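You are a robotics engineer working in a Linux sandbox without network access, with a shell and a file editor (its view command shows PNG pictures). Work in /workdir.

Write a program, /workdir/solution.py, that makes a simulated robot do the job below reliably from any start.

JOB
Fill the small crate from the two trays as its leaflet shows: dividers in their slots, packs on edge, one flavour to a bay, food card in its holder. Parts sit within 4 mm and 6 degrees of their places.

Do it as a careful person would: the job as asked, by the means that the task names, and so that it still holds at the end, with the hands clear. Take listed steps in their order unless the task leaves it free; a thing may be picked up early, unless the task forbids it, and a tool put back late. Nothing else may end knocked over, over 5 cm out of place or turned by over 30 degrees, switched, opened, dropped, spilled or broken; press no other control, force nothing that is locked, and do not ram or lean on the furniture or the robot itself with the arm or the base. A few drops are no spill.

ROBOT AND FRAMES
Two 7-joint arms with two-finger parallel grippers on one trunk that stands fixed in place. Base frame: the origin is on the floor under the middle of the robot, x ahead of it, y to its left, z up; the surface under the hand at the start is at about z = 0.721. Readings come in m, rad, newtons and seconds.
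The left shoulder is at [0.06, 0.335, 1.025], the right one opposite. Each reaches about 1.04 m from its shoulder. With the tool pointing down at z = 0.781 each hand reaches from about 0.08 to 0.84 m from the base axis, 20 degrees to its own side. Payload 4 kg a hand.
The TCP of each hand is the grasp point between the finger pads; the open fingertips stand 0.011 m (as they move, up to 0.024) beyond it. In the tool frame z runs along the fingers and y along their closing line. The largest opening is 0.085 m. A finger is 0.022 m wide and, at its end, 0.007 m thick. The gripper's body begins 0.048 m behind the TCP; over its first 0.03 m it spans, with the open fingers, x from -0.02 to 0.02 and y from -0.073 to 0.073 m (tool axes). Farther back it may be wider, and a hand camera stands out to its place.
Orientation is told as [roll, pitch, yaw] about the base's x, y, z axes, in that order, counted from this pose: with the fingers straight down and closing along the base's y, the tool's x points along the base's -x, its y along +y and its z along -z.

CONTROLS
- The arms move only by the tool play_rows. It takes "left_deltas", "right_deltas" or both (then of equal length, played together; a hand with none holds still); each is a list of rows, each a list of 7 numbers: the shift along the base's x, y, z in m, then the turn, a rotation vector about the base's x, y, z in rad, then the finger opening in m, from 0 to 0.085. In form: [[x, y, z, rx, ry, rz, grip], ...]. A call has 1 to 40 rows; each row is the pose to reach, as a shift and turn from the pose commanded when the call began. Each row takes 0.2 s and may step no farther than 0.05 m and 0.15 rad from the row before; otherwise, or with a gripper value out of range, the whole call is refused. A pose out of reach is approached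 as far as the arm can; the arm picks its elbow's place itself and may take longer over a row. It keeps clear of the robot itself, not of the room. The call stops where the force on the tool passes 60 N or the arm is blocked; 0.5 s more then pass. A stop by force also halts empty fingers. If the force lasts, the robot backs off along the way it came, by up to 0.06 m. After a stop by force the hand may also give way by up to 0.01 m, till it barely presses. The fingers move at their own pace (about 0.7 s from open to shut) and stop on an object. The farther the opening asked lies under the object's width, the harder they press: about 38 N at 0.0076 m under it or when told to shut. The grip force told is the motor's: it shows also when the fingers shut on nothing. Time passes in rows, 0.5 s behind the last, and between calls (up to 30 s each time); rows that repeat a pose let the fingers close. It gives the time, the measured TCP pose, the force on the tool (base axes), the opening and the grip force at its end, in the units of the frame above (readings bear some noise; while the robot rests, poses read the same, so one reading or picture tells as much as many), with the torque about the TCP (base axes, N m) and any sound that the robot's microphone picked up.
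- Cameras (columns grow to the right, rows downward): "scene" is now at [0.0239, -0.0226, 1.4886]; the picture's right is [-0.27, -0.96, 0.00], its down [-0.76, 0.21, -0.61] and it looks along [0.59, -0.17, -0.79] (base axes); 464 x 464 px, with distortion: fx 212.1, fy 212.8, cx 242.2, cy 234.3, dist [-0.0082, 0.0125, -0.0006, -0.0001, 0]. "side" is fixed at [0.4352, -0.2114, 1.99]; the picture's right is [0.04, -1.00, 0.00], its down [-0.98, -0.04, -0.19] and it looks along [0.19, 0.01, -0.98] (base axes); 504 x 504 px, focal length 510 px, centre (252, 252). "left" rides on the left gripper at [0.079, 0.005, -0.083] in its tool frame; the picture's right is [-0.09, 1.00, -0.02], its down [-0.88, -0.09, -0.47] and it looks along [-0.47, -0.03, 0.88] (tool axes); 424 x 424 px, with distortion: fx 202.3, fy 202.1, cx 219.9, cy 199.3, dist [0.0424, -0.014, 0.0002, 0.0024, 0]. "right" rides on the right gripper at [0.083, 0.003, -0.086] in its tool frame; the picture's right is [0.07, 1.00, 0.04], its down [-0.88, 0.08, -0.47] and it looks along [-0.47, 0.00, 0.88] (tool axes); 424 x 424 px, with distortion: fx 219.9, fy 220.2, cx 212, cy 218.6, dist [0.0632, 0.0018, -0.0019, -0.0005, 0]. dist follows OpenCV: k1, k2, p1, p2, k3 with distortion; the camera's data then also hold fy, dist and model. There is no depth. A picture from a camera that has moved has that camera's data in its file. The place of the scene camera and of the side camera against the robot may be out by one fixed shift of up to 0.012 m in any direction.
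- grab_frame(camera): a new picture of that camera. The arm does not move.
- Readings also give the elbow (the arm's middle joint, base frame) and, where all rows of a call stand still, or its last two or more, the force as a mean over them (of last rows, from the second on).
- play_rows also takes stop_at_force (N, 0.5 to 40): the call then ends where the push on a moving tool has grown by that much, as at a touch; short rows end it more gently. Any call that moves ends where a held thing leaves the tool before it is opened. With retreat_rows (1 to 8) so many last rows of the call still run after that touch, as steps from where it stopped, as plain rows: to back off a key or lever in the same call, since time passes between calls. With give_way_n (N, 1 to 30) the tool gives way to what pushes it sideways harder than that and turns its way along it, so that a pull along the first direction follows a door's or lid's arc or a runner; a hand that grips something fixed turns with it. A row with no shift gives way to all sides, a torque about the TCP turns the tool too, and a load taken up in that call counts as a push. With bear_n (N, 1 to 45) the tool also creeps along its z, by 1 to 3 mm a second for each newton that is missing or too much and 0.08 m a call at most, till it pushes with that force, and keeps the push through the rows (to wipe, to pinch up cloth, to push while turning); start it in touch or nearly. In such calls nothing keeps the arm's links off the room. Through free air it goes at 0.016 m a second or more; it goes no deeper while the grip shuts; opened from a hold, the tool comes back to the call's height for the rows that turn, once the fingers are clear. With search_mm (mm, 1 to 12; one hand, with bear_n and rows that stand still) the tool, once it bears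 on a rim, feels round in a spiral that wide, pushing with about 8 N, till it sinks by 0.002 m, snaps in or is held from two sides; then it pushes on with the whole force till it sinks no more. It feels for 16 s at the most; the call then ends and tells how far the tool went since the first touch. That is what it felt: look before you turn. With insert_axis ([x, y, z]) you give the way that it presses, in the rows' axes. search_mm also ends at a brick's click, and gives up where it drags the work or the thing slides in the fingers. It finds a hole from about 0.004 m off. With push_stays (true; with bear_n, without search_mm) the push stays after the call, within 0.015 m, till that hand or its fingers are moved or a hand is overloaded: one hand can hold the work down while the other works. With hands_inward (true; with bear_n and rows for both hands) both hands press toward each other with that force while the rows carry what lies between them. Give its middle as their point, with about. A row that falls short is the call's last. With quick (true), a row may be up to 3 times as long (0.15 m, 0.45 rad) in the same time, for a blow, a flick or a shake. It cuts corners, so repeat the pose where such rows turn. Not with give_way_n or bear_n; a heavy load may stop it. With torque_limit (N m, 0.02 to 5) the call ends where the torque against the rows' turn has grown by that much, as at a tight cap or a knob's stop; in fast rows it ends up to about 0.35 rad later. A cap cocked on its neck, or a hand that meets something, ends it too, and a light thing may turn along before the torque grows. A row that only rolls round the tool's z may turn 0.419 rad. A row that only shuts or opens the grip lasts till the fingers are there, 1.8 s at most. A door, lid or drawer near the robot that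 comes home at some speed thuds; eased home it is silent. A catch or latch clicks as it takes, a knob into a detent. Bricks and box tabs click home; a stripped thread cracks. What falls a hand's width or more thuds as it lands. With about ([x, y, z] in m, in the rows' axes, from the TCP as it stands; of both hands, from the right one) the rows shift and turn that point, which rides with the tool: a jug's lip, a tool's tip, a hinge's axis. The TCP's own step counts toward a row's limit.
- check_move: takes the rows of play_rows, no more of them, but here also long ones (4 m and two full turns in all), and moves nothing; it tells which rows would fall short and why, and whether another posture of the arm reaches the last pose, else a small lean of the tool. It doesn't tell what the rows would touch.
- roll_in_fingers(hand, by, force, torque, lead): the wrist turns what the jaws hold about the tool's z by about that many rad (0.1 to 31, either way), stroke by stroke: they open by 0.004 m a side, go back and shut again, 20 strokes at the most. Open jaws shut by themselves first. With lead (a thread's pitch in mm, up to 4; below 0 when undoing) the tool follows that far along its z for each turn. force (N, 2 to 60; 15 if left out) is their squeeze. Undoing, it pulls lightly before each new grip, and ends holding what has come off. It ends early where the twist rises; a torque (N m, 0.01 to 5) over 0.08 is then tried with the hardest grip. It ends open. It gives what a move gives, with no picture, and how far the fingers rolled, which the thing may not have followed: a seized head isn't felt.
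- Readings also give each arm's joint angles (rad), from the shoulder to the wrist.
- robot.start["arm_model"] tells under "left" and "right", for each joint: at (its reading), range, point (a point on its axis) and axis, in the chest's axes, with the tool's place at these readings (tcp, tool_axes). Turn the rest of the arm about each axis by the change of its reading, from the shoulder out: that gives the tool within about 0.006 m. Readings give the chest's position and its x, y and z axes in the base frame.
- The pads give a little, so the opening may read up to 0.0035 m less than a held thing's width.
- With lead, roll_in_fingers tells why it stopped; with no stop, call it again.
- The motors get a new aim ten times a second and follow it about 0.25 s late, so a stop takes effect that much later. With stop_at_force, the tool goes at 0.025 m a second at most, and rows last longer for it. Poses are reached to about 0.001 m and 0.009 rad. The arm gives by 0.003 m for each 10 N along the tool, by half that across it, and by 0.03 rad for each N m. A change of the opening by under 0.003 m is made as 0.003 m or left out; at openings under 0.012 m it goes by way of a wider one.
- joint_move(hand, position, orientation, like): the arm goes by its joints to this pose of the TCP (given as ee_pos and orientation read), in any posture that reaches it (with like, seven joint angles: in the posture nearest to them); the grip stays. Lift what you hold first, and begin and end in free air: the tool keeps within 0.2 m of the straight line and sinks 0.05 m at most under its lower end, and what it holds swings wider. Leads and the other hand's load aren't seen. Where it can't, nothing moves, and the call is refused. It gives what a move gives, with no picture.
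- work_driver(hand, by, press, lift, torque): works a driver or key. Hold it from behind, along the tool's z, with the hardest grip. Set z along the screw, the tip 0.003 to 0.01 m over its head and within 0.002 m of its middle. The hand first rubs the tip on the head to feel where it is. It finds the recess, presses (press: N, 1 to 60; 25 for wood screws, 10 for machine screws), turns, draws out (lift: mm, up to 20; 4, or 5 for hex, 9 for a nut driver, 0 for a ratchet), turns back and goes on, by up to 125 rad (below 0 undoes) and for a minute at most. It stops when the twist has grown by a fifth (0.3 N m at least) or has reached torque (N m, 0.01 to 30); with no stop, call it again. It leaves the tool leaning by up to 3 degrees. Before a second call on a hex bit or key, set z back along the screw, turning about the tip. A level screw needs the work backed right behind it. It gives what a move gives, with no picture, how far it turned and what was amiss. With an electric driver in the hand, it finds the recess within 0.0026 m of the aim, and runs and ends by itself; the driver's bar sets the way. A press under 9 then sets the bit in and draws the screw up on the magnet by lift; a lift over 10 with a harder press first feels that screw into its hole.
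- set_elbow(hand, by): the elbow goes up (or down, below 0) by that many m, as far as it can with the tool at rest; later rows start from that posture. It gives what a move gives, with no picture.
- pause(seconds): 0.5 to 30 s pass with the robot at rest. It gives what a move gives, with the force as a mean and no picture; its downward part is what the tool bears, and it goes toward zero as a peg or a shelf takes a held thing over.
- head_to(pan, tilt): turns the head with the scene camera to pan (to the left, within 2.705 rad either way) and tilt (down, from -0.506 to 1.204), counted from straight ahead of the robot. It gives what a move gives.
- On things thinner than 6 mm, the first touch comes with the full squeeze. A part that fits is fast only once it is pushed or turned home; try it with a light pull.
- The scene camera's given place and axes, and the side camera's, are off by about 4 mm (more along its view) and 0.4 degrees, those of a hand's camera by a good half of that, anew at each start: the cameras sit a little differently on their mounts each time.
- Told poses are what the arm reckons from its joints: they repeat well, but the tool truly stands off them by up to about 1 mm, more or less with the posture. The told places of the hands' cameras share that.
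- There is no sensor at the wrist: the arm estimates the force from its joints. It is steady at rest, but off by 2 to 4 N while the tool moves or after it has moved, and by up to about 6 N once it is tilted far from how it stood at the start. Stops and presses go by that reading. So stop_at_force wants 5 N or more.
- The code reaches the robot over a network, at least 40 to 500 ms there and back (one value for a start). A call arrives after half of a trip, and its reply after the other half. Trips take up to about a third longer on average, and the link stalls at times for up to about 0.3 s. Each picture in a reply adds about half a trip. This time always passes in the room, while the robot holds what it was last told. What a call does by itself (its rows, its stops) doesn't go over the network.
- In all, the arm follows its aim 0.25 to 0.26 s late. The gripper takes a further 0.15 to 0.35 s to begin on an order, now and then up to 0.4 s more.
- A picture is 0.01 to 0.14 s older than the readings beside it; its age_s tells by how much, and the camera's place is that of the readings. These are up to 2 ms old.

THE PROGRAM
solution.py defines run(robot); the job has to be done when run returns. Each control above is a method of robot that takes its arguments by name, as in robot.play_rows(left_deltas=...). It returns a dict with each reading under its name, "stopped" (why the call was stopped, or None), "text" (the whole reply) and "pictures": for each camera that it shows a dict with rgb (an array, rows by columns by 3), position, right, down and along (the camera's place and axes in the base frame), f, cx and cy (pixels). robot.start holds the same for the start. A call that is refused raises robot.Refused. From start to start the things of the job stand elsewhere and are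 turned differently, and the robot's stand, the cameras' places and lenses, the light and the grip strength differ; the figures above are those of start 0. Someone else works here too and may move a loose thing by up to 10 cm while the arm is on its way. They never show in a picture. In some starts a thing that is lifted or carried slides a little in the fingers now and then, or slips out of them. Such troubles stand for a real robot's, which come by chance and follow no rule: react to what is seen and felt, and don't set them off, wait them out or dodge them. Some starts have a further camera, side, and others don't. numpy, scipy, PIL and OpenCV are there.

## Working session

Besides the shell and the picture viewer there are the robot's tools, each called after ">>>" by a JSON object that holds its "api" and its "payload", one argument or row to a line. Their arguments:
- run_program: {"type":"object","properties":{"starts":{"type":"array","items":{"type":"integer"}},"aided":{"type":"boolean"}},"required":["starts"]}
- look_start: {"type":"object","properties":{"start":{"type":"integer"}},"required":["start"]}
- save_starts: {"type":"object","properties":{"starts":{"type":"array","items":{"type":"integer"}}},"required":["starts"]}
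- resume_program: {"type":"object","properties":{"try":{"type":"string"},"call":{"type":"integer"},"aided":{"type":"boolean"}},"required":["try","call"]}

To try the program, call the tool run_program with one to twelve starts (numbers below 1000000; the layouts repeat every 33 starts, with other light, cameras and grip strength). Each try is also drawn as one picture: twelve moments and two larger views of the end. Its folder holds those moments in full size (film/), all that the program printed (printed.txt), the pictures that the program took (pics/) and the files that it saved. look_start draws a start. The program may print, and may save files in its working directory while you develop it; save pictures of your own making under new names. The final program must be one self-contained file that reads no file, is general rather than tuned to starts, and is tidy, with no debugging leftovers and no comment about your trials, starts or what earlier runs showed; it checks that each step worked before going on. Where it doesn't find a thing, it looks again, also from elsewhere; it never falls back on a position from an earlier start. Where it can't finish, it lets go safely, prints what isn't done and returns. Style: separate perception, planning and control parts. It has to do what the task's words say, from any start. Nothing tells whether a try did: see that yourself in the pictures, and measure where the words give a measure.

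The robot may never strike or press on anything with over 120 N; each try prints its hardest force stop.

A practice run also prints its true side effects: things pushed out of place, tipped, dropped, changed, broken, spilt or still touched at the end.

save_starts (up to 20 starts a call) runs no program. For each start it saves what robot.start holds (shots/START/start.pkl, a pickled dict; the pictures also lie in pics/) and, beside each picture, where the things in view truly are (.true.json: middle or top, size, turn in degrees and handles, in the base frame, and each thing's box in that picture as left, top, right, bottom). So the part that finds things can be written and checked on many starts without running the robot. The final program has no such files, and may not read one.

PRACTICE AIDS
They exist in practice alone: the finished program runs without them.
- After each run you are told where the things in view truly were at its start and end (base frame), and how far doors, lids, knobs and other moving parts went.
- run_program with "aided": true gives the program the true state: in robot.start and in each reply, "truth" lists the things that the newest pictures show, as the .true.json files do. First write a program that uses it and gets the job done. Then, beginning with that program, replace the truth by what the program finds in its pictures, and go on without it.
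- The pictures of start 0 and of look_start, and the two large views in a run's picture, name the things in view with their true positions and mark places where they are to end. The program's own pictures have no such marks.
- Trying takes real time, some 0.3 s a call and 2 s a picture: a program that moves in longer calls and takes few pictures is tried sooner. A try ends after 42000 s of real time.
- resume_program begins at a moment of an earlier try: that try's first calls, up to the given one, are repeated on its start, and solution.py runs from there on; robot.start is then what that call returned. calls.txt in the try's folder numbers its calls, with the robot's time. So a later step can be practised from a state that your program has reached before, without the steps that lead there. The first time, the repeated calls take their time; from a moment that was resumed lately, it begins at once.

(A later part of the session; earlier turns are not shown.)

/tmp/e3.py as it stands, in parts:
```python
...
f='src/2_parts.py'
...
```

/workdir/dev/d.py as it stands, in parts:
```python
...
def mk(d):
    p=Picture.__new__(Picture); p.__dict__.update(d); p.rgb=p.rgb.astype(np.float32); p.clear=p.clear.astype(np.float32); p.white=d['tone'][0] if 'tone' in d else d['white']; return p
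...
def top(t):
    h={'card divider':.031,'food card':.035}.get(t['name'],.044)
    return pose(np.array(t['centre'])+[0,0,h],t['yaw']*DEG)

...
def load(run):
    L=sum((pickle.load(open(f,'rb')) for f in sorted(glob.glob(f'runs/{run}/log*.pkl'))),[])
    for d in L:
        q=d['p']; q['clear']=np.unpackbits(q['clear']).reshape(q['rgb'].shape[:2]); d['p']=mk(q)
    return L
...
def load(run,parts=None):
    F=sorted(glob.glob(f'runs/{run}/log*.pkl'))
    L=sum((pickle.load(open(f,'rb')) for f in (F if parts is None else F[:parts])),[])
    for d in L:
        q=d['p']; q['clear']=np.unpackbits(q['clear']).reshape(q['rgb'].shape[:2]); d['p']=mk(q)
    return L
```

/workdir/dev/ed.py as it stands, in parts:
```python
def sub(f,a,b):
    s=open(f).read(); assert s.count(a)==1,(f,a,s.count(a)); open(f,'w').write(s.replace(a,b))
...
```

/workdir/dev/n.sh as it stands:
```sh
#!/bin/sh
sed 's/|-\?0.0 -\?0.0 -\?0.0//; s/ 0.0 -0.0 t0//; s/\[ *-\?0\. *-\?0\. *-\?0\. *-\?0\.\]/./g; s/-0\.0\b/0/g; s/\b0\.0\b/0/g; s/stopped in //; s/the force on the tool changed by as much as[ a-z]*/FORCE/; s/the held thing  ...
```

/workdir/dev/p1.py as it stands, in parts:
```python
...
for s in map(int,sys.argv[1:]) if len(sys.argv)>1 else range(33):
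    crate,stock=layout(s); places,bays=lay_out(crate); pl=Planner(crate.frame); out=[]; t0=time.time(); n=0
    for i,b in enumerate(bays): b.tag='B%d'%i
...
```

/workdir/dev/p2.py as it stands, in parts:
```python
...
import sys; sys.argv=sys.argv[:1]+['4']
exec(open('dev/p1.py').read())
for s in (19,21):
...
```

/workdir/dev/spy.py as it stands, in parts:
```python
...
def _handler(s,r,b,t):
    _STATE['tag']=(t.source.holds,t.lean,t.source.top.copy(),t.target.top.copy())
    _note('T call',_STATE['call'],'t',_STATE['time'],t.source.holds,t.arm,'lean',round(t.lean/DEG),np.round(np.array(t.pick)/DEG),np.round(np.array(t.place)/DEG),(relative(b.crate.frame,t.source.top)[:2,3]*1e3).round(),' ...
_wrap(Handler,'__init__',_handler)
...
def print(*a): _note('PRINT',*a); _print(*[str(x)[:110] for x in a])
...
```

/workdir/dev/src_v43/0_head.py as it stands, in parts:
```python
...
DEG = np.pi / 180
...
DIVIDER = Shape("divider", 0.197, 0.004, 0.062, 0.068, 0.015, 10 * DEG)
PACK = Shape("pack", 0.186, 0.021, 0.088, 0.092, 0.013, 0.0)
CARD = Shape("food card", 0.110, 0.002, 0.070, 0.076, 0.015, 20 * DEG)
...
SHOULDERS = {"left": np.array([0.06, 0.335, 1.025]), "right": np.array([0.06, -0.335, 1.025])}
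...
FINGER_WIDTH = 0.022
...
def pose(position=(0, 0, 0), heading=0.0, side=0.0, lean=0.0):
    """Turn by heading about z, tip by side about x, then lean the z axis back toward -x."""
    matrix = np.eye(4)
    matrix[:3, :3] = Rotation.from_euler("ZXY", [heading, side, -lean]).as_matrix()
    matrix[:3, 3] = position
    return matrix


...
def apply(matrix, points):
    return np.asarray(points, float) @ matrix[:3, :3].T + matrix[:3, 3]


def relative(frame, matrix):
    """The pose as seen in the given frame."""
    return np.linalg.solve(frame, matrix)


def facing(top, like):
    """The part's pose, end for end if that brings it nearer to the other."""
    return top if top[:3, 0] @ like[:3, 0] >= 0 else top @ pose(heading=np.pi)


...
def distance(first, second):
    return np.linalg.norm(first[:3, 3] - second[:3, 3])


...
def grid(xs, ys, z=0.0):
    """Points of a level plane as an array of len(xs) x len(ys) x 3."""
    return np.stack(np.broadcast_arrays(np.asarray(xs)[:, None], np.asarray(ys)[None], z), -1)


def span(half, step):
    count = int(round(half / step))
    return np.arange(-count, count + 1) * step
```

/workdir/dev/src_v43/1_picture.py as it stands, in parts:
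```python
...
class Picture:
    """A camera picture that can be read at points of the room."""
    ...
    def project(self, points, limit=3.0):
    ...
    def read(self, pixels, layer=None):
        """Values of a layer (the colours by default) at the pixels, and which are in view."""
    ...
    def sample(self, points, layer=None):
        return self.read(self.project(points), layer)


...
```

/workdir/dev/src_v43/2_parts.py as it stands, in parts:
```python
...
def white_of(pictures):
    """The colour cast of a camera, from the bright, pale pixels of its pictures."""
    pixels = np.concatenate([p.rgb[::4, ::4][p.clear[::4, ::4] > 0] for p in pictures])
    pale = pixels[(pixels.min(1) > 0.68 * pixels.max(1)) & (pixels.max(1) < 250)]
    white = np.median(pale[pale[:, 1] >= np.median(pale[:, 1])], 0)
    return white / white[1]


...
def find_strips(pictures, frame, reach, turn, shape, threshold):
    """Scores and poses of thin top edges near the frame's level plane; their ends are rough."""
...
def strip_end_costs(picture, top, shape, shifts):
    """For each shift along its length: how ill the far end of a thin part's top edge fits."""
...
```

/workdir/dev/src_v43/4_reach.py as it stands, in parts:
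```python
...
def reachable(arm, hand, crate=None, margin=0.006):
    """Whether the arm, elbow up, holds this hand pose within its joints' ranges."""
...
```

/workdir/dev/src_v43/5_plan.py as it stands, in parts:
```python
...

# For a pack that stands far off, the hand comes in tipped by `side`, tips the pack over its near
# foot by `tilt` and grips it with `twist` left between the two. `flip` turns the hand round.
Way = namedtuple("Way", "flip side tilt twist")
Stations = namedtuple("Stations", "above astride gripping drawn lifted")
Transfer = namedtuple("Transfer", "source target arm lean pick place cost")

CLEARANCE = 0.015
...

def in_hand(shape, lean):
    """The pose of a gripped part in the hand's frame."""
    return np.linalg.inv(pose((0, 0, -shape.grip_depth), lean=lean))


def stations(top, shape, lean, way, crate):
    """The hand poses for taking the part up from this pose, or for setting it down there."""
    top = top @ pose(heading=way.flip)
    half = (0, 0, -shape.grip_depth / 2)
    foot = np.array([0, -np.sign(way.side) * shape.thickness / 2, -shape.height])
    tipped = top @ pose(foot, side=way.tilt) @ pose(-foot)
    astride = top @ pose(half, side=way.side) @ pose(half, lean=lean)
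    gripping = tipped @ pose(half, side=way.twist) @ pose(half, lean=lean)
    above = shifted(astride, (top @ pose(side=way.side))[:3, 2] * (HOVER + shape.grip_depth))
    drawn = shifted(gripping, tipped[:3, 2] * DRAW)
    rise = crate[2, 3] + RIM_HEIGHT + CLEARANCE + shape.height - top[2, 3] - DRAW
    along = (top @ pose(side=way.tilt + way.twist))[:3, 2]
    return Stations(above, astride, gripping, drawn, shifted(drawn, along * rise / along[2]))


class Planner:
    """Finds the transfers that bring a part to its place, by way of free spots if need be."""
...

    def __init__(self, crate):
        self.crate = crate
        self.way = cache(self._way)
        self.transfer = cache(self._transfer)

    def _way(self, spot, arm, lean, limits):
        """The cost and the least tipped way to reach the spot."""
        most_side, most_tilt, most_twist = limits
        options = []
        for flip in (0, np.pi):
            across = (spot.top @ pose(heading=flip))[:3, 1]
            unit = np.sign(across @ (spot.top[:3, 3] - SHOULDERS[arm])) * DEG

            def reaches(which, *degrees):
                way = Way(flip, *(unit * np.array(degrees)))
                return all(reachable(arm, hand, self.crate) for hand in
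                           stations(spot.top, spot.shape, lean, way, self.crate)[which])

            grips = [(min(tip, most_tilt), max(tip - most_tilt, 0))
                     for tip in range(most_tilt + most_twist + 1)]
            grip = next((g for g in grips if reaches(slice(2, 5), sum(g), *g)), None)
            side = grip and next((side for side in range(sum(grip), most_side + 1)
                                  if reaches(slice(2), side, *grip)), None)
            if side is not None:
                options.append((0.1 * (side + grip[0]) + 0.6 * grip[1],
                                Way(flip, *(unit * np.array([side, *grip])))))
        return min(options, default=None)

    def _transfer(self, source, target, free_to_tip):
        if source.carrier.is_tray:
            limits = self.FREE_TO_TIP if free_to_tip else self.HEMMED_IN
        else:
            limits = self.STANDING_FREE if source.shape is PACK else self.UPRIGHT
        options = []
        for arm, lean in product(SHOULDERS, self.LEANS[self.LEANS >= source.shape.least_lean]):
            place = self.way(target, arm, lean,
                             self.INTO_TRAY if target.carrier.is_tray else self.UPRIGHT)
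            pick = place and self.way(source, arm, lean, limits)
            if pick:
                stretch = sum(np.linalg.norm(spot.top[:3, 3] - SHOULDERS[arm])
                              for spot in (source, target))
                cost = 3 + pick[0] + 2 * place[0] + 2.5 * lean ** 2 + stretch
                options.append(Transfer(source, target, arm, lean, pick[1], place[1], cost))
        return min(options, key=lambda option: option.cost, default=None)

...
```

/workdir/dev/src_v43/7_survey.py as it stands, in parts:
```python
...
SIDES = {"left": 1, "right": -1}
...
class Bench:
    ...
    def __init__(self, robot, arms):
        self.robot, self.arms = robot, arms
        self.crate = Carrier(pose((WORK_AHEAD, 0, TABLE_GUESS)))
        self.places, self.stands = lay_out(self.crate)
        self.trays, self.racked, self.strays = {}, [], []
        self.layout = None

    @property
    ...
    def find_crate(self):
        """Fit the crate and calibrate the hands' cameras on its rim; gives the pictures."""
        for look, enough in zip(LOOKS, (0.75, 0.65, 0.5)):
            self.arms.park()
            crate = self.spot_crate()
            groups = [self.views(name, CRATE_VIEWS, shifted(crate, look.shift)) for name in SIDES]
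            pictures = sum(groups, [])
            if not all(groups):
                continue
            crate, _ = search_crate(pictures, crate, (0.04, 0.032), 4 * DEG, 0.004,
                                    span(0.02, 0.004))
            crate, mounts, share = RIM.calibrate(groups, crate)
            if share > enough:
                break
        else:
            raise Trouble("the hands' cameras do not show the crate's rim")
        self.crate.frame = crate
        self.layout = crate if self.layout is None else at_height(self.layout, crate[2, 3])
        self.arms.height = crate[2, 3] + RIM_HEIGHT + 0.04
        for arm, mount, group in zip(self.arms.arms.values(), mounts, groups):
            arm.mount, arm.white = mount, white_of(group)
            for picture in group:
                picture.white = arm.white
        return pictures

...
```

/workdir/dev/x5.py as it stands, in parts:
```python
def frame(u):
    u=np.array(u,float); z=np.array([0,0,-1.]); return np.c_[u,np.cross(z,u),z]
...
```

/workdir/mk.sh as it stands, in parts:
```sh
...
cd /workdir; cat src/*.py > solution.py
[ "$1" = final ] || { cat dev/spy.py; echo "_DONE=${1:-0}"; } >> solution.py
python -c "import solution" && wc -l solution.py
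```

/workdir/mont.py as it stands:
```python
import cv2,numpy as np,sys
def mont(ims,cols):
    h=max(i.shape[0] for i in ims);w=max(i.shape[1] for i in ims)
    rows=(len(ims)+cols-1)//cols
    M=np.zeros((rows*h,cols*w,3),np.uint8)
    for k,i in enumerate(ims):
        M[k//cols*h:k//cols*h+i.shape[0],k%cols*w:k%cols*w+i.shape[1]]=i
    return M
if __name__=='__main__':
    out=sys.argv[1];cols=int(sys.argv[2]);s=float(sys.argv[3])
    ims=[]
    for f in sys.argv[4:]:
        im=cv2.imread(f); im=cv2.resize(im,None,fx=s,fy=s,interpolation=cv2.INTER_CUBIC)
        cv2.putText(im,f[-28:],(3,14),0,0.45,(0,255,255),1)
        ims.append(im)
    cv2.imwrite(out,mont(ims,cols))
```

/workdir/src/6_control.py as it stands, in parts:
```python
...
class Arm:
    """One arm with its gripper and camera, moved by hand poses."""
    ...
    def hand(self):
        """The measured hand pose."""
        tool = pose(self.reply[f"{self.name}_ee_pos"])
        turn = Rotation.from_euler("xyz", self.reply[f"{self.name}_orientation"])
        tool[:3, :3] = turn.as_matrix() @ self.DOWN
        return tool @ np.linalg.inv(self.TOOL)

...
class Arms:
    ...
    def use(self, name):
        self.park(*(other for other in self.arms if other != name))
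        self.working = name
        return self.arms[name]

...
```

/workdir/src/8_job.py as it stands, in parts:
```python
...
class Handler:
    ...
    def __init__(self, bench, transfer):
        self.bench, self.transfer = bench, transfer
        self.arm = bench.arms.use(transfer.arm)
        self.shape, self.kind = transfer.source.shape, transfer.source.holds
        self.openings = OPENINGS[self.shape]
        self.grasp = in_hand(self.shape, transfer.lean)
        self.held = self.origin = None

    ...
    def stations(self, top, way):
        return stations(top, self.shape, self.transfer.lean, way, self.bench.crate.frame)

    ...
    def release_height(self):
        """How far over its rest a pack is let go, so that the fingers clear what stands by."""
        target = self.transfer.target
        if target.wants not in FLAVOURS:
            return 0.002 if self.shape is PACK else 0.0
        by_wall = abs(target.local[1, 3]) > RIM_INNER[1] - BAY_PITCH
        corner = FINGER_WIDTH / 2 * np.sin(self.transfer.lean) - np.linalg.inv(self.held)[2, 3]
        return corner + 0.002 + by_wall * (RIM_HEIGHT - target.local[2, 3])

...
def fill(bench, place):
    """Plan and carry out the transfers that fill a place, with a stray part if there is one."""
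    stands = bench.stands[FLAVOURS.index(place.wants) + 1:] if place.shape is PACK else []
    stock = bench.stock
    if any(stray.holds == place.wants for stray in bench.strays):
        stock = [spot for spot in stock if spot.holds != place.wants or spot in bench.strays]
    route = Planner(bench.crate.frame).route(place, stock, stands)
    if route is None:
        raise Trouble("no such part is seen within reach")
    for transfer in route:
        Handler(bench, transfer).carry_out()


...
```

```bash
cd /workdir && cat > dev/fov.py <<'E'
exec(open('dev/d.py').read())
class R: pass
cams=[]
for s in range(33):
    st=pickle.load(open(f'shots/{s}/start.pkl','rb')); r=R(); r.start=st
    for n in SIDES:
        a=Arm(r,n); cams.append((s,n,Picture(st['pictures'][n],a.hand,0.004)))
for run in sorted(glob.glob('runs/048*/log00.pkl')):
    L=pickle.load(open(run,'rb'))
    for n in SIDES:
        d=[d for d in L if d['arm']==n][-1]; q=d['p']; q['clear']=np.unpackbits(q['clear']).reshape(q['rgb'].shape[:2]); cams.append((run[14:17],n,mk(q)))
xs=np.arange(0.03,0.3,.0005)
for shape in (DIVIDER,CARD,PACK):
  for lean in (0,5,10,15,20,25):
    far=[]
    for s,n,p in cams:
        px=p.project(apply(p.hand@in_hand(shape,lean*DEG),np.c_[xs,0*xs,0*xs])); ok=(px[:,1]>1)&(px[:,1]<422)
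        far.append((xs[ok].max()-shape.length/2)*1e3)
    print(shape.name,lean,np.percentile(far,[0,5,25,50,100]).round(1),[round(f,1) for f,c in zip(far,cams) if c[0]=='308'])
print(np.percentile([p.focal[1] for _,_,p in cams],[0,50,100]),np.percentile([p.centre[1] for _,_,p in cams],[0,50,100]))
E
python dev/fov.py; grep -h "^T call" runs/048*/notes.txt | grep -E "divider|card" | awk '{print $6,$7,$8,$9,$10}' | sed 's/\[.*//' | sort | uniq -c
```

```text
divider 0 [-12.   -2.5   4.5  10.   28. ] [np.float64(-6.0), np.float64(20.0)]
divider 5 [-11.5  -1.9   5.6  12.3  33. ] [np.float64(-5.5), np.float64(24.0)]
divider 10 [-11.   -0.4   8.5  15.8  39. ] [np.float64(-4.0), np.float64(29.5)]
divider 15 [-9.   2.1 12.5 20.  47.5] [np.float64(-2.0), np.float64(36.5)]
divider 20 [-6.5  6.1 18.1 26.8 58.5] [np.float64(1.5), np.float64(46.0)]
divider 25 [-3.  11.1 25.1 35.3 73. ] [np.float64(6.0), np.float64(58.5)]
food card 0 [31.5 41.  48.  53.5 71.5] [np.float64(37.5), np.float64(63.5)]
food card 5 [32.  41.6 49.1 55.8 76.5] [np.float64(38.0), np.float64(67.5)]
food card 10 [32.5 43.1 52.  59.3 82.5] [np.float64(39.5), np.float64(73.0)]
food card 15 [34.5 45.6 56.  63.5 91. ] [np.float64(41.5), np.float64(80.0)]
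food card 20 [ 37.   49.6  61.6  70.3 102. ] [np.float64(45.0), np.float64(89.5)]
food card 25 [ 40.5  54.6  68.6  78.8 116.5] [np.float64(49.5), np.float64(102.0)]
pack 0 [-6.   3.5 10.5 16.  34.5] [np.float64(-0.5), np.float64(26.5)]
pack 5 [-5.5  4.1 12.1 18.8 39.5] [np.float64(0.5), np.float64(30.5)]
pack 10 [-4.5  6.1 15.  22.3 46. ] [np.float64(2.0), np.float64(36.5)]
pack 15 [-2.5  8.6 19.5 27.  54.5] [np.float64(4.5), np.float64(43.5)]
pack 20 [ 0.  12.6 25.1 34.  66. ] [np.float64(8.5), np.float64(53.5)]
pack 25 [ 4.  18.  32.5 42.5 81. ] [np.float64(13.0), np.float64(66.5)]
[184.1  217.35 258.7 ] [198.8  210.95 224.2 ]
     20 divider left lean 10 
     22 divider right lean 10 
      3 divider right lean 15 
      5 food card left lean 20
      5 food card right lean 20
```

```bash
cd /workdir && cp -r src dev/src_v48 && cat dev/ed.py && grep -h -A6 "^T call.*divider" runs/04[3-8]*/notes.txt | grep "held" | awk '{print $3}' | sort -n | awk '{a[NR]=$1} END{print NR, a[1],a[2],a[3],a[int(NR*.05)],a[int(NR*.25)],a[int(NR*.5)],a[int(NR*.75)],a[int(NR*.95)],a[NR-1],a[NR]}'; grep -h -A6 "^T call.*divider" runs/048*/notes.txt | grep "held" | sh dev/n.sh | head -50
```

```text
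def sub(f,a,b):
    s=open(f).read(); assert s.count(a)==1,(f,a,s.count(a)); open(f,'w').write(s.replace(a,b))
def between(f,a,b,new):
    s=open(f).read(); i=s.index(a); j=s.index(b,i+1) if b else len(s); open(f,'w').write(s[:i]+new+s[j:])
89 -4.5 -4.0 -4.0 -3.8 -1.2 -0.5 right 0.8 1.3 1.3
 held #23 -1.2 0 0 w 4.0 f 38 TRUE card 0.2 -0.5 -3.7|0 -0.3 0.1 t0
 ! 72 right t 183.5 row 7 (right hand): the held thing left the tool; the commanded [] [-0.5, -0.6, -1.7] tip [-162. -115. 138.]
 held #27 0.8 0 0 w 4.0 f 38 TRUE card 0 -0.7 0.8|0.2 0.2 0.1 t0
 held #30 0.3 0 0 w 4.0 f 38 TRUE card -0.7 -0.4 0.9|0.4 0.3 0.2 t0
 held #33 1.3 0 0 w 4.0 f 38 TRUE card 0.9 0.2 0.5|-0.4 0 0 t0
 held #23 -1.0 0 0 w 4.1 f 37 TRUE card -0.7 0.3 0.2|-0.1 0 -0.2 t0
 held #26 0.8 0 0 w 4.1 f 37 TRUE card 0.8 0.2 0.3|-0.5 0.2 0.1 t0
 ! 77 right t 206.2 row 7 (right hand): the held thing left the tool; the commanded [] [-0.5, 1.5, 2.2] tip [ -5. 39. 130.]
 ! 139 right t 361.4 row 5 (right hand): the held thing left the tool; the commanded [] [0.2, -0.3, -0.7] tip [-190. 105. 123.]
 held #53 -1.0 0 0 w 4.1 f 37 TRUE card -0.4 0.3 0.3|-0.2 -0.2 -0.3 t0
 held #56 -0.5 0 0 w 4.1 f 37 TRUE card -0.2 0.5 0.2|-0.1 -0.1 0.1 t0
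 held #23 0.3 0 0 w 4.0 f 36 TRUE card 0.2 0.4 -0.1|0.2 -0.1 -0.1 t0
 held #26 -1.8 0 0 w 4.0 f 36 TRUE card -1.4 -0.3 0.6|0.5 -0.2 -0.1 t0
 held #29 1.3 0 0 w 4.0 f 36 TRUE card 1.6 0.4 0.4|-0.3 -0.1 0.1 t0
 held #32 -0.8 0 0 w 4.0 f 36 TRUE card -0.7 0.3 0.3|0.3 -0.1 0 t0
 held #23 -1.5 0 0 w 3.8 f 39 TRUE card -0.9 -0.1 -0.6|-0.3 0.3 0 t0
 held #26 -1.2 0 0 w 3.8 f 39 TRUE card -0.7 -0.4 0.7|-0.1 0.1 0.1 t0
 held #29 -1.2 0 0 w 3.8 f 39 TRUE card -1.0 -1.3 -0.1|-0.3 0 0.1 t0
 held #32 -1.5 0 0 w 3.8 f 38 TRUE card -0.7 -0.9 0.3|-0.2 0.1 0 t0
 held #23 0.3 0 0 w 4.0 f 29 TRUE card 0.8 0.1 -0.1|0.1 0.3 -0.2 t0
 held #26 -0.5 0 0 w 4.0 f 29 TRUE card -1.5 0.7 -0.2|0.3 -0.1 0.1 t0
 held #29 -1.8 0 0 w 4.0 f 29 TRUE card -1.9 1.1 -0.2|0.1 -0.1 0.1 t0
 held #32 -0.2 0 0 w 4.0 f 29 TRUE card -0.1 1.2 0|0.4 0.2 -0.1 t0
 held #23 0.3 0 0 w 4.1 f 25 TRUE card 0.7 -0.2 0.5|0.3 0.4 0 t0
 held #26 -1.0 0 0 w 4.1 f 25 TRUE card 0.2 -0.6 0.4|0.1 0 -0.4 t0
 held #29 -1.0 0 0 w 4.1 f 25 TRUE card -0.1 -0.6 -0.3|0.4 0 -0.3 t0
 held #32 -1.2 0 0 w 4.1 f 25 TRUE card -0.9 -0.3 0.5|0.4 0.4 0.2 t0
 ! 108 right t 304.2 row 14 (right hand): the held thing left the tool; the commanded ['heard: thud'] [1.7, -0.9, 0.4] tip [ -2. -117. 161.]
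 held #60 1.3 0 0 w 4.1 f 26 TRUE card 2.8 -0.7 -0.9|0.4 -0.1 0.1 t0
 held #23 0.8 0 0 w 4.0 f 35 TRUE card -0.1 -0.6 1.3|-0.4 0 -0.1 t0
 held #26 -1.0 0 0 w 4.0 f 35 TRUE card -1.5 -0.7 0|0.3 -0.1 -0.1 t0
 held #29 1.0 0 0 w 4.0 f 35 TRUE card 0.4 -1.1 0|-0.4 0 0.1 t0
 held #32 -0.2 0 0 w 4.0 f 35 TRUE card 0.3 -0.3 0.8|0.3 -0.1 -0.1 t0
 held #23 -4.0 0 0 w 3.9 f 33 TRUE card 2.6 0.3 0.6|0.3 -0.1 0 t0
 held #51 -4.5 0 0 w 3.9 f 33 TRUE card 1.4 -0.1 0.9|0.5 0 -0.1 t0
 held #79 -4.0 0 0 w 3.9 f 33 TRUE card -0.9 -0.5 0.8|0.1 -0.1 -0.3 t0
 held #82 -3.8 0 0 w 3.9 f 32 TRUE card 0.7 0.4 0.2|-0.4 0 0 t0
 held #86 -1.8 0 0 w 3.9 f 33 TRUE card -1.5 0.8 -1.1|0.6 0.1 0 t0
 held #89 -1.0 0 0 w 3.9 f 33 TRUE card -1.6 1.9 -0.2|0.4 -0.1 0.1 t0
 held #23 -0.8 0 0 w 4.0 f 30 TRUE card 0.2 -0.3 0.6|0.3 0 0 t0
 held #26 -2.0 0 0 w 4.0 f 30 TRUE card -1.3 -0.6 1.1|-0.5 -0.1 0.1 t0
 held #29 -0.2 0 0 w 4.0 f 30 TRUE card 0.7 0.3 0.4|-0.3 0 0 t0
 held #32 0 0 0 w 4.0 f 30 TRUE card 0.7 0 0.1|-0.5 0.1 -0.1 t0
 held #23 -1.2 0 0 w 3.9 f 18 TRUE card -1.3 0.6 0.1|0.4 0 -0.1 t0
 held #26 -2.3 0 0 w 3.9 f 17 TRUE card -1.3 -0.1 -0.7|0.4 0 -0.3 t0
 held #29 -1.5 0 0 w 3.9 f 18 TRUE card -1.1 -0.1 0.6|0.5 0.1 0 t0
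 held #32 -1.2 0 0 w 3.9 f 17 TRUE card -0.8 -0.2 0.4|0.5 0 -0.1 t0
```

```bash
cd /workdir && cat > dev/e5.py <<'E'
exec(open('dev/d.py').read())
import re
rows=[]
for run in sorted(glob.glob('runs/04[38]*/log00.pkl')):
    run=run[5:-10]; L=load(run); out=[]
    for i,d in enumerate(L):
        if d['tag'] and d['tag'][0] in('divider','food card') and d.get('spots') and distance(d['spots'][0][1],d['tag'][2])<1e-6 and d['truth']:
            shape=DIVIDER if d['tag'][0]=='divider' else CARD
            p=d['p']; f=find_strips([p],d['tag'][2],(0,.007),2.4*DEG,shape,.25)
            if not f: continue
            t=facing(f[0][1],p.hand); sh=span(.012,.00025); s=sh[strip_end_costs(p,t,shape,sh).argmin()]
            T=[top(x) for x in d['truth'] if ('divider' if shape is DIVIDER else 'food') in x['name']]
            if not T: continue
            tt=min(T,key=lambda x:distance(x,t))
            if distance(tt,t)>.01: continue
            e=relative(t,tt)[0,3]; out.append('%s%.1f/%.1f'%(shape.name[0],s*1e3,e*1e3)); rows.append((shape is CARD,s,e))
    print(run,*out)
r=np.array(rows)
for c in (0,1):
    q=r[r[:,0]==c]*1e3; print(len(q),'before',q[:,2].mean(),q[:,2].std(),abs(q[:,2]).max(),'after',(q[:,2]-q[:,1]).mean(),(q[:,2]-q[:,1]).std(),abs(q[:,2]-q[:,1]).max())
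E
python dev/e5.py
```

```text
043_start118 d-10.2/0.3 d-8.0/-0.2 d-5.2/-0.5 d-5.0/-0.5 f-12.0/-0.4
043_start120 d-0.2/0.1 d-12.0/1.0 d-9.8/0.1 d-9.8/0.2 f-12.0/-1.0
043_start134 d-11.5/0.4 d-11.5/-1.0 d-12.0/0.5 d-10.0/-1.3 f-12.0/-0.8
043_start137 d-12.0/-0.7 d-12.0/-1.0 d0.2/-1.0 d-1.2/-0.9 f0.2/0.4
043_start200 d-12.0/1.1 d-7.0/-0.7 d-12.0/-0.2 d-9.2/-1.2 d-12.0/-0.2 f-12.0/-0.2
043_start203 d1.2/0.4 d-6.0/-1.2 d-0.5/-1.9 d-12.0/-1.2 d-12.0/-1.2 f-10.2/0.8
043_start207 d-0.2/-0.2 d0.5/1.4 d-0.5/0.5 d-11.0/-0.0 f-12.0/0.5
043_start211 d-11.2/1.2 d0.2/-0.7 d-7.5/0.6 d-10.5/0.9 f-12.0/0.1 f-12.0/-0.8
043_start216 d0.5/1.3 d-0.8/-0.8 d-12.0/-0.0 d-12.0/0.4 f-12.0/-0.4
043_start222 d-8.8/-0.8 d-11.2/-0.2 d-12.0/-0.6 d-12.0/-0.2 f-12.0/-0.7
048_start118 d0.2/0.3 d-6.2/0.3 d-12.0/0.3 d-5.5/-0.2 d-11.8/-0.2 f-6.5/0.0
048_start120 d-12.0/0.0 d-12.0/0.9 d-11.0/0.2 d-11.8/0.2 d-12.0/0.1 f-0.5/-0.4
048_start134 d-11.5/0.2 d-10.8/-1.1 d-6.0/1.2 d-12.0/-1.5 f-12.0/0.1
048_start137 d-12.0/-0.6 d-12.0/-1.0 d-0.5/-1.4 d-12.0/-1.5 f0.8/1.3
048_start207 d0.2/0.3 d-0.2/0.8 d-1.2/0.0 d-0.2/0.4 f-12.0/0.4
048_start222 d-5.2/0.3 d-11.0/-0.0 d-12.0/-0.4 d-10.5/-0.5 d3.8/2.7 f-12.0/-0.6
048_start303 d-1.2/-0.0 d-2.0/-1.0 d-12.0/1.5 d-7.5/0.0 f-12.0/-0.3
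048_start308 d-12.0/2.0 d-0.2/0.6 d-1.2/-0.9 d-12.0/0.4 d-1.2/0.6 d-12.0/1.2 f-12.0/-0.5
048_start314 d-11.8/-0.1 d-6.0/-1.8 d-11.0/1.0 d-10.5/1.4 f-12.0/0.6
048_start325 d-12.0/-0.3 d-1.5/-1.3 d-0.5/-0.1 d-1.5/-1.1 f-12.0/0.3
87 before -0.0670349973851441 0.8844484536062006 2.7250897611674563 after 7.33239028997118 5.088353183378206 14.008228690102364
21 before -0.07313265430862013 0.5759367431554523 1.2681789958557703 after 9.843534012358047 4.09357715858709 12.588400178120361
```

```bash
cd /workdir && cat > /tmp/e.py <<'E'
exec(open('dev/ed.py').read())
f='src/5_plan.py'
sub(f,'''# For a pack that stands far off, the hand comes in tipped by `side`, tips the pack over its near
# foot by `tilt` and grips it with `twist` left between the two. `flip` turns the hand round.
Way = namedtuple("Way", "flip side tilt twist")
Stations = namedtuple("Stations", "above astride gripping drawn lifted")
Transfer = namedtuple("Transfer", "source target arm lean pick place cost")
''','''# The hand leans back along the part by `lean` and takes it `ahead` of its middle.
Hold = namedtuple("Hold", "arm lean ahead")
# For a pack that stands far off, the hand comes in tipped by `side`, tips the pack over its near
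# foot by `tilt` and grips it with `twist` left between the two. `flip` turns the hand round.
Way = namedtuple("Way", "flip side tilt twist")
Stations = namedtuple("Stations", "above astride gripping drawn lifted")
Transfer = namedtuple("Transfer", "source target hold pick place cost")
''')
sub(f,'''def in_hand(shape, lean):
    """The pose of a gripped part in the hand's frame."""
    return np.linalg.inv(pose((0, 0, -shape.grip_depth), lean=lean))


def stations(top, shape, lean, way, crate):
    """The hand poses for taking the part up from this pose, or for setting it down there."""
    top = top @ pose(heading=way.flip)
''','''def in_hand(shape, lean, ahead=0.0):
    """The pose of a gripped part in the hand's frame."""
    return np.linalg.inv(pose((ahead, 0, -shape.grip_depth), lean=lean))


def divider_offset(picture):
    """How far ahead of its middle to grip a divider for this camera to see past its far end."""
    step = 0.001
    edge = grid(DIVIDER.length / 2 + np.arange(-0.02, 0.008, step), [0])
    _, seen = picture.sample(apply(picture.hand @ in_hand(DIVIDER, DIVIDER.least_lean), edge))
    return step * (~seen).sum()


def stations(top, shape, hold, way, crate):
    """The hand poses for taking the part up from this pose, or for setting it down there."""
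    top = top @ pose(heading=way.flip) @ pose((hold.ahead, 0, 0))
''')
sub(f,"astride = top @ pose(half, side=way.side) @ pose(half, lean=lean)","astride = top @ pose(half, side=way.side) @ pose(half, lean=hold.lean)")
sub(f,"@ pose(half, side=way.twist) @ pose(half, lean=lean)","@ pose(half, side=way.twist) @ pose(half, lean=hold.lean)")
sub(f,'''    def __init__(self, crate):
        self.crate = crate
''','''    def __init__(self, crate, divider_offsets):
        self.crate, self.divider_offsets = crate, divider_offsets
''')
sub(f,"def _way(self, spot, arm, lean, limits):","def _way(self, spot, hold, limits):")
sub(f,"(spot.top[:3, 3] - SHOULDERS[arm])) * DEG","(spot.top[:3, 3] - SHOULDERS[hold.arm])) * DEG")
sub(f,'''                return all(reachable(arm, hand, self.crate) for hand in
                           stations(spot.top, spot.shape, lean, way, self.crate)[which])''','''                return all(reachable(hold.arm, hand, self.crate) for hand in
                           stations(spot.top, spot.shape, hold, way, self.crate)[which])''')
sub(f,'''            place = self.way(target, arm, lean,
                             self.INTO_TRAY if target.carrier.is_tray else self.UPRIGHT)
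            pick = place and self.way(source, arm, lean, limits)
''','''            hold = Hold(arm, lean, self.divider_offsets[arm] if source.shape is DIVIDER else 0.0)
            place = self.way(target, hold, self.INTO_TRAY if target.carrier.is_tray else self.UPRIGHT)
            pick = place and self.way(source, hold, limits)
''')
sub(f,"Transfer(source, target, arm, lean, pick[1], place[1], cost)","Transfer(source, target, hold, pick[1], place[1], cost)")
f='src/7_survey.py'
sub(f,'''        self.layout = None
''','''        self.layout, self.divider_offsets = None, {}
''')
sub(f,'''            arm.mount, arm.white = mount, white_of(group)
''','''            arm.mount, arm.white = mount, white_of(group)
            self.divider_offsets[arm.name] = divider_offset(group[0])
''')
f='src/8_job.py'
sub(f,"bench.arms.use(transfer.arm)","bench.arms.use(transfer.hold.arm)")
sub(f,"in_hand(self.shape, transfer.lean)","in_hand(self.shape, transfer.hold.lean, transfer.hold.ahead)")
sub(f,"stations(top, self.shape, self.transfer.lean, way,","stations(top, self.shape, self.transfer.hold, way,")
sub(f,'''        corner = FINGER_WIDTH / 2 * np.sin(self.transfer.lean) - np.linalg.inv(self.held)[2, 3]
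''','''        lean = self.transfer.hold.lean
        corner = FINGER_WIDTH / 2 * np.sin(lean) - np.linalg.inv(self.held)[2, 3]
''')
sub(f,"Planner(bench.crate.frame).route","Planner(bench.crate.frame, bench.divider_offsets).route")
f='dev/spy.py'
sub(f,"(t.source.holds,t.lean,","(t.source.holds,t.hold.lean,")
sub(f,"t.source.holds,t.arm,'lean',round(t.lean/DEG),","t.source.holds,t.hold.arm,'lean',round(t.hold.lean/DEG),*(['ahead',round(t.hold.ahead*1e3)] if t.hold.ahead else []),")
f='dev/p1.py'
sub(f,"Planner(crate.frame)","Planner(crate.frame,dict(left=.02,right=.02))")
s=open(f).read().replace('m.lean','m.hold.lean').replace('m.arm','m.hold.arm'); open(f,'w').write(s)
E
python /tmp/e.py && ./mk.sh && python dev/p1.py | cut -c1-200
```

```text
1701 solution.py
0 23 3s L4>sr40(1,1,0) L2>pr25(1,1,0) R6>vr10(1,1,0) L5>R0r40(7,6,0) L6>R5r45(13,10,0) L7>R1r45(24,11,8) R1>vr5 L3>cr25(6,6,0)
1 20 3s R4>sr35(2,2,0) R5>vr20(6,6,0) R6>or10(11,10,0)
2 20 2s R6>cr10(2,2,0)
3 20 3s L7>pl5(3,3,0)
4 20 3s 
5 20 3s R6>or5(2,2,0)
6 21 3s R4>sr45(1,1,0) L7>vl10(1,1,0) R5>R0r0(3,3,0) R6>cr20(9,8,0)
7 20 3s 
8 21 3s L7>vl25(2,2,0) L3>cl40 L5>L0l0 L0>or15
9 20 3s 
10 21 3s L7>pl15(4,4,0) L3>cl40 L5>L0l0 L0>or15
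11 20 3s L7>sl0(5,4,1)
12 20 3s 
13 22 3s L6>L0l10(5,4,1) L7>vl25(11,9,0) L0>or25(3,3,0) L5>R0l40 R0>or0
14 20 3s R5>sr25(6,4,2) R4>cr15(1,1,0) L5>ol45 R6>or10(12,10,0)
15 20 3s 
16 20 3s L7>pl30(6,4,2) L6>vl15(2,2,0) L5>ol40
17 20 3s 
18 20 3s 
19 23 3s L4>sr45(2,2,0) L5>R3r45(11,8,0) L6>L2l10(18,11,4) L7>L1l0(26,11,12) L1>pr20 L3>cr25(6,6,0)
20 21 3s L6>vr40(3,3,0) L3>cr20(1,1,0) L7>cl35(17,11,2) L5>L0l0(1,1,0) L0>or10
21 23 3s R6>sr20(2,2,0) L4>sl25(4,4,0) L5>R2r45(9,7,0) L6>L2l5(17,11,3) L7>L1l5(24,11,10) L1>pr30 L2>cr25(7,7,0) L3>cr25(13,11,1)
22 20 3s L5>ol45
23 21 3s L4>sl25(2,2,0) L6>pr45(5,4,1) L7>R4r45(15,11,0) R4>vr0 L3>cr25(1,1,0) L5>or25(12,11,0)
24 20 3s L6>pl10(1,1,0) L7>vl20(5,5,0) L5>ol45(2,2,0)
25 20 3s 
26 21 3s R6>L4l45(3,3,0) L4>sl0 R5>or15(4,4,0)
27 20 3s L7>cl25(5,4,1) L6>ol40(1,1,0)
28 20 3s L7>vl15(1,1,0) R6>vr15(5,4,1) R5>cr5(1,1,0) L5>ol45(2,1,0)
29 20 3s R5>or10(1,1,0) R6>or10(6,6,0)
30 20 3s L6>cl35(2,2,0) L7>cl40(10,8,0) L5>or20(7,7,0)
31 20 3s 
32 20 3s L5>or15(3,3,0) L7>or15(13,11,1)
```

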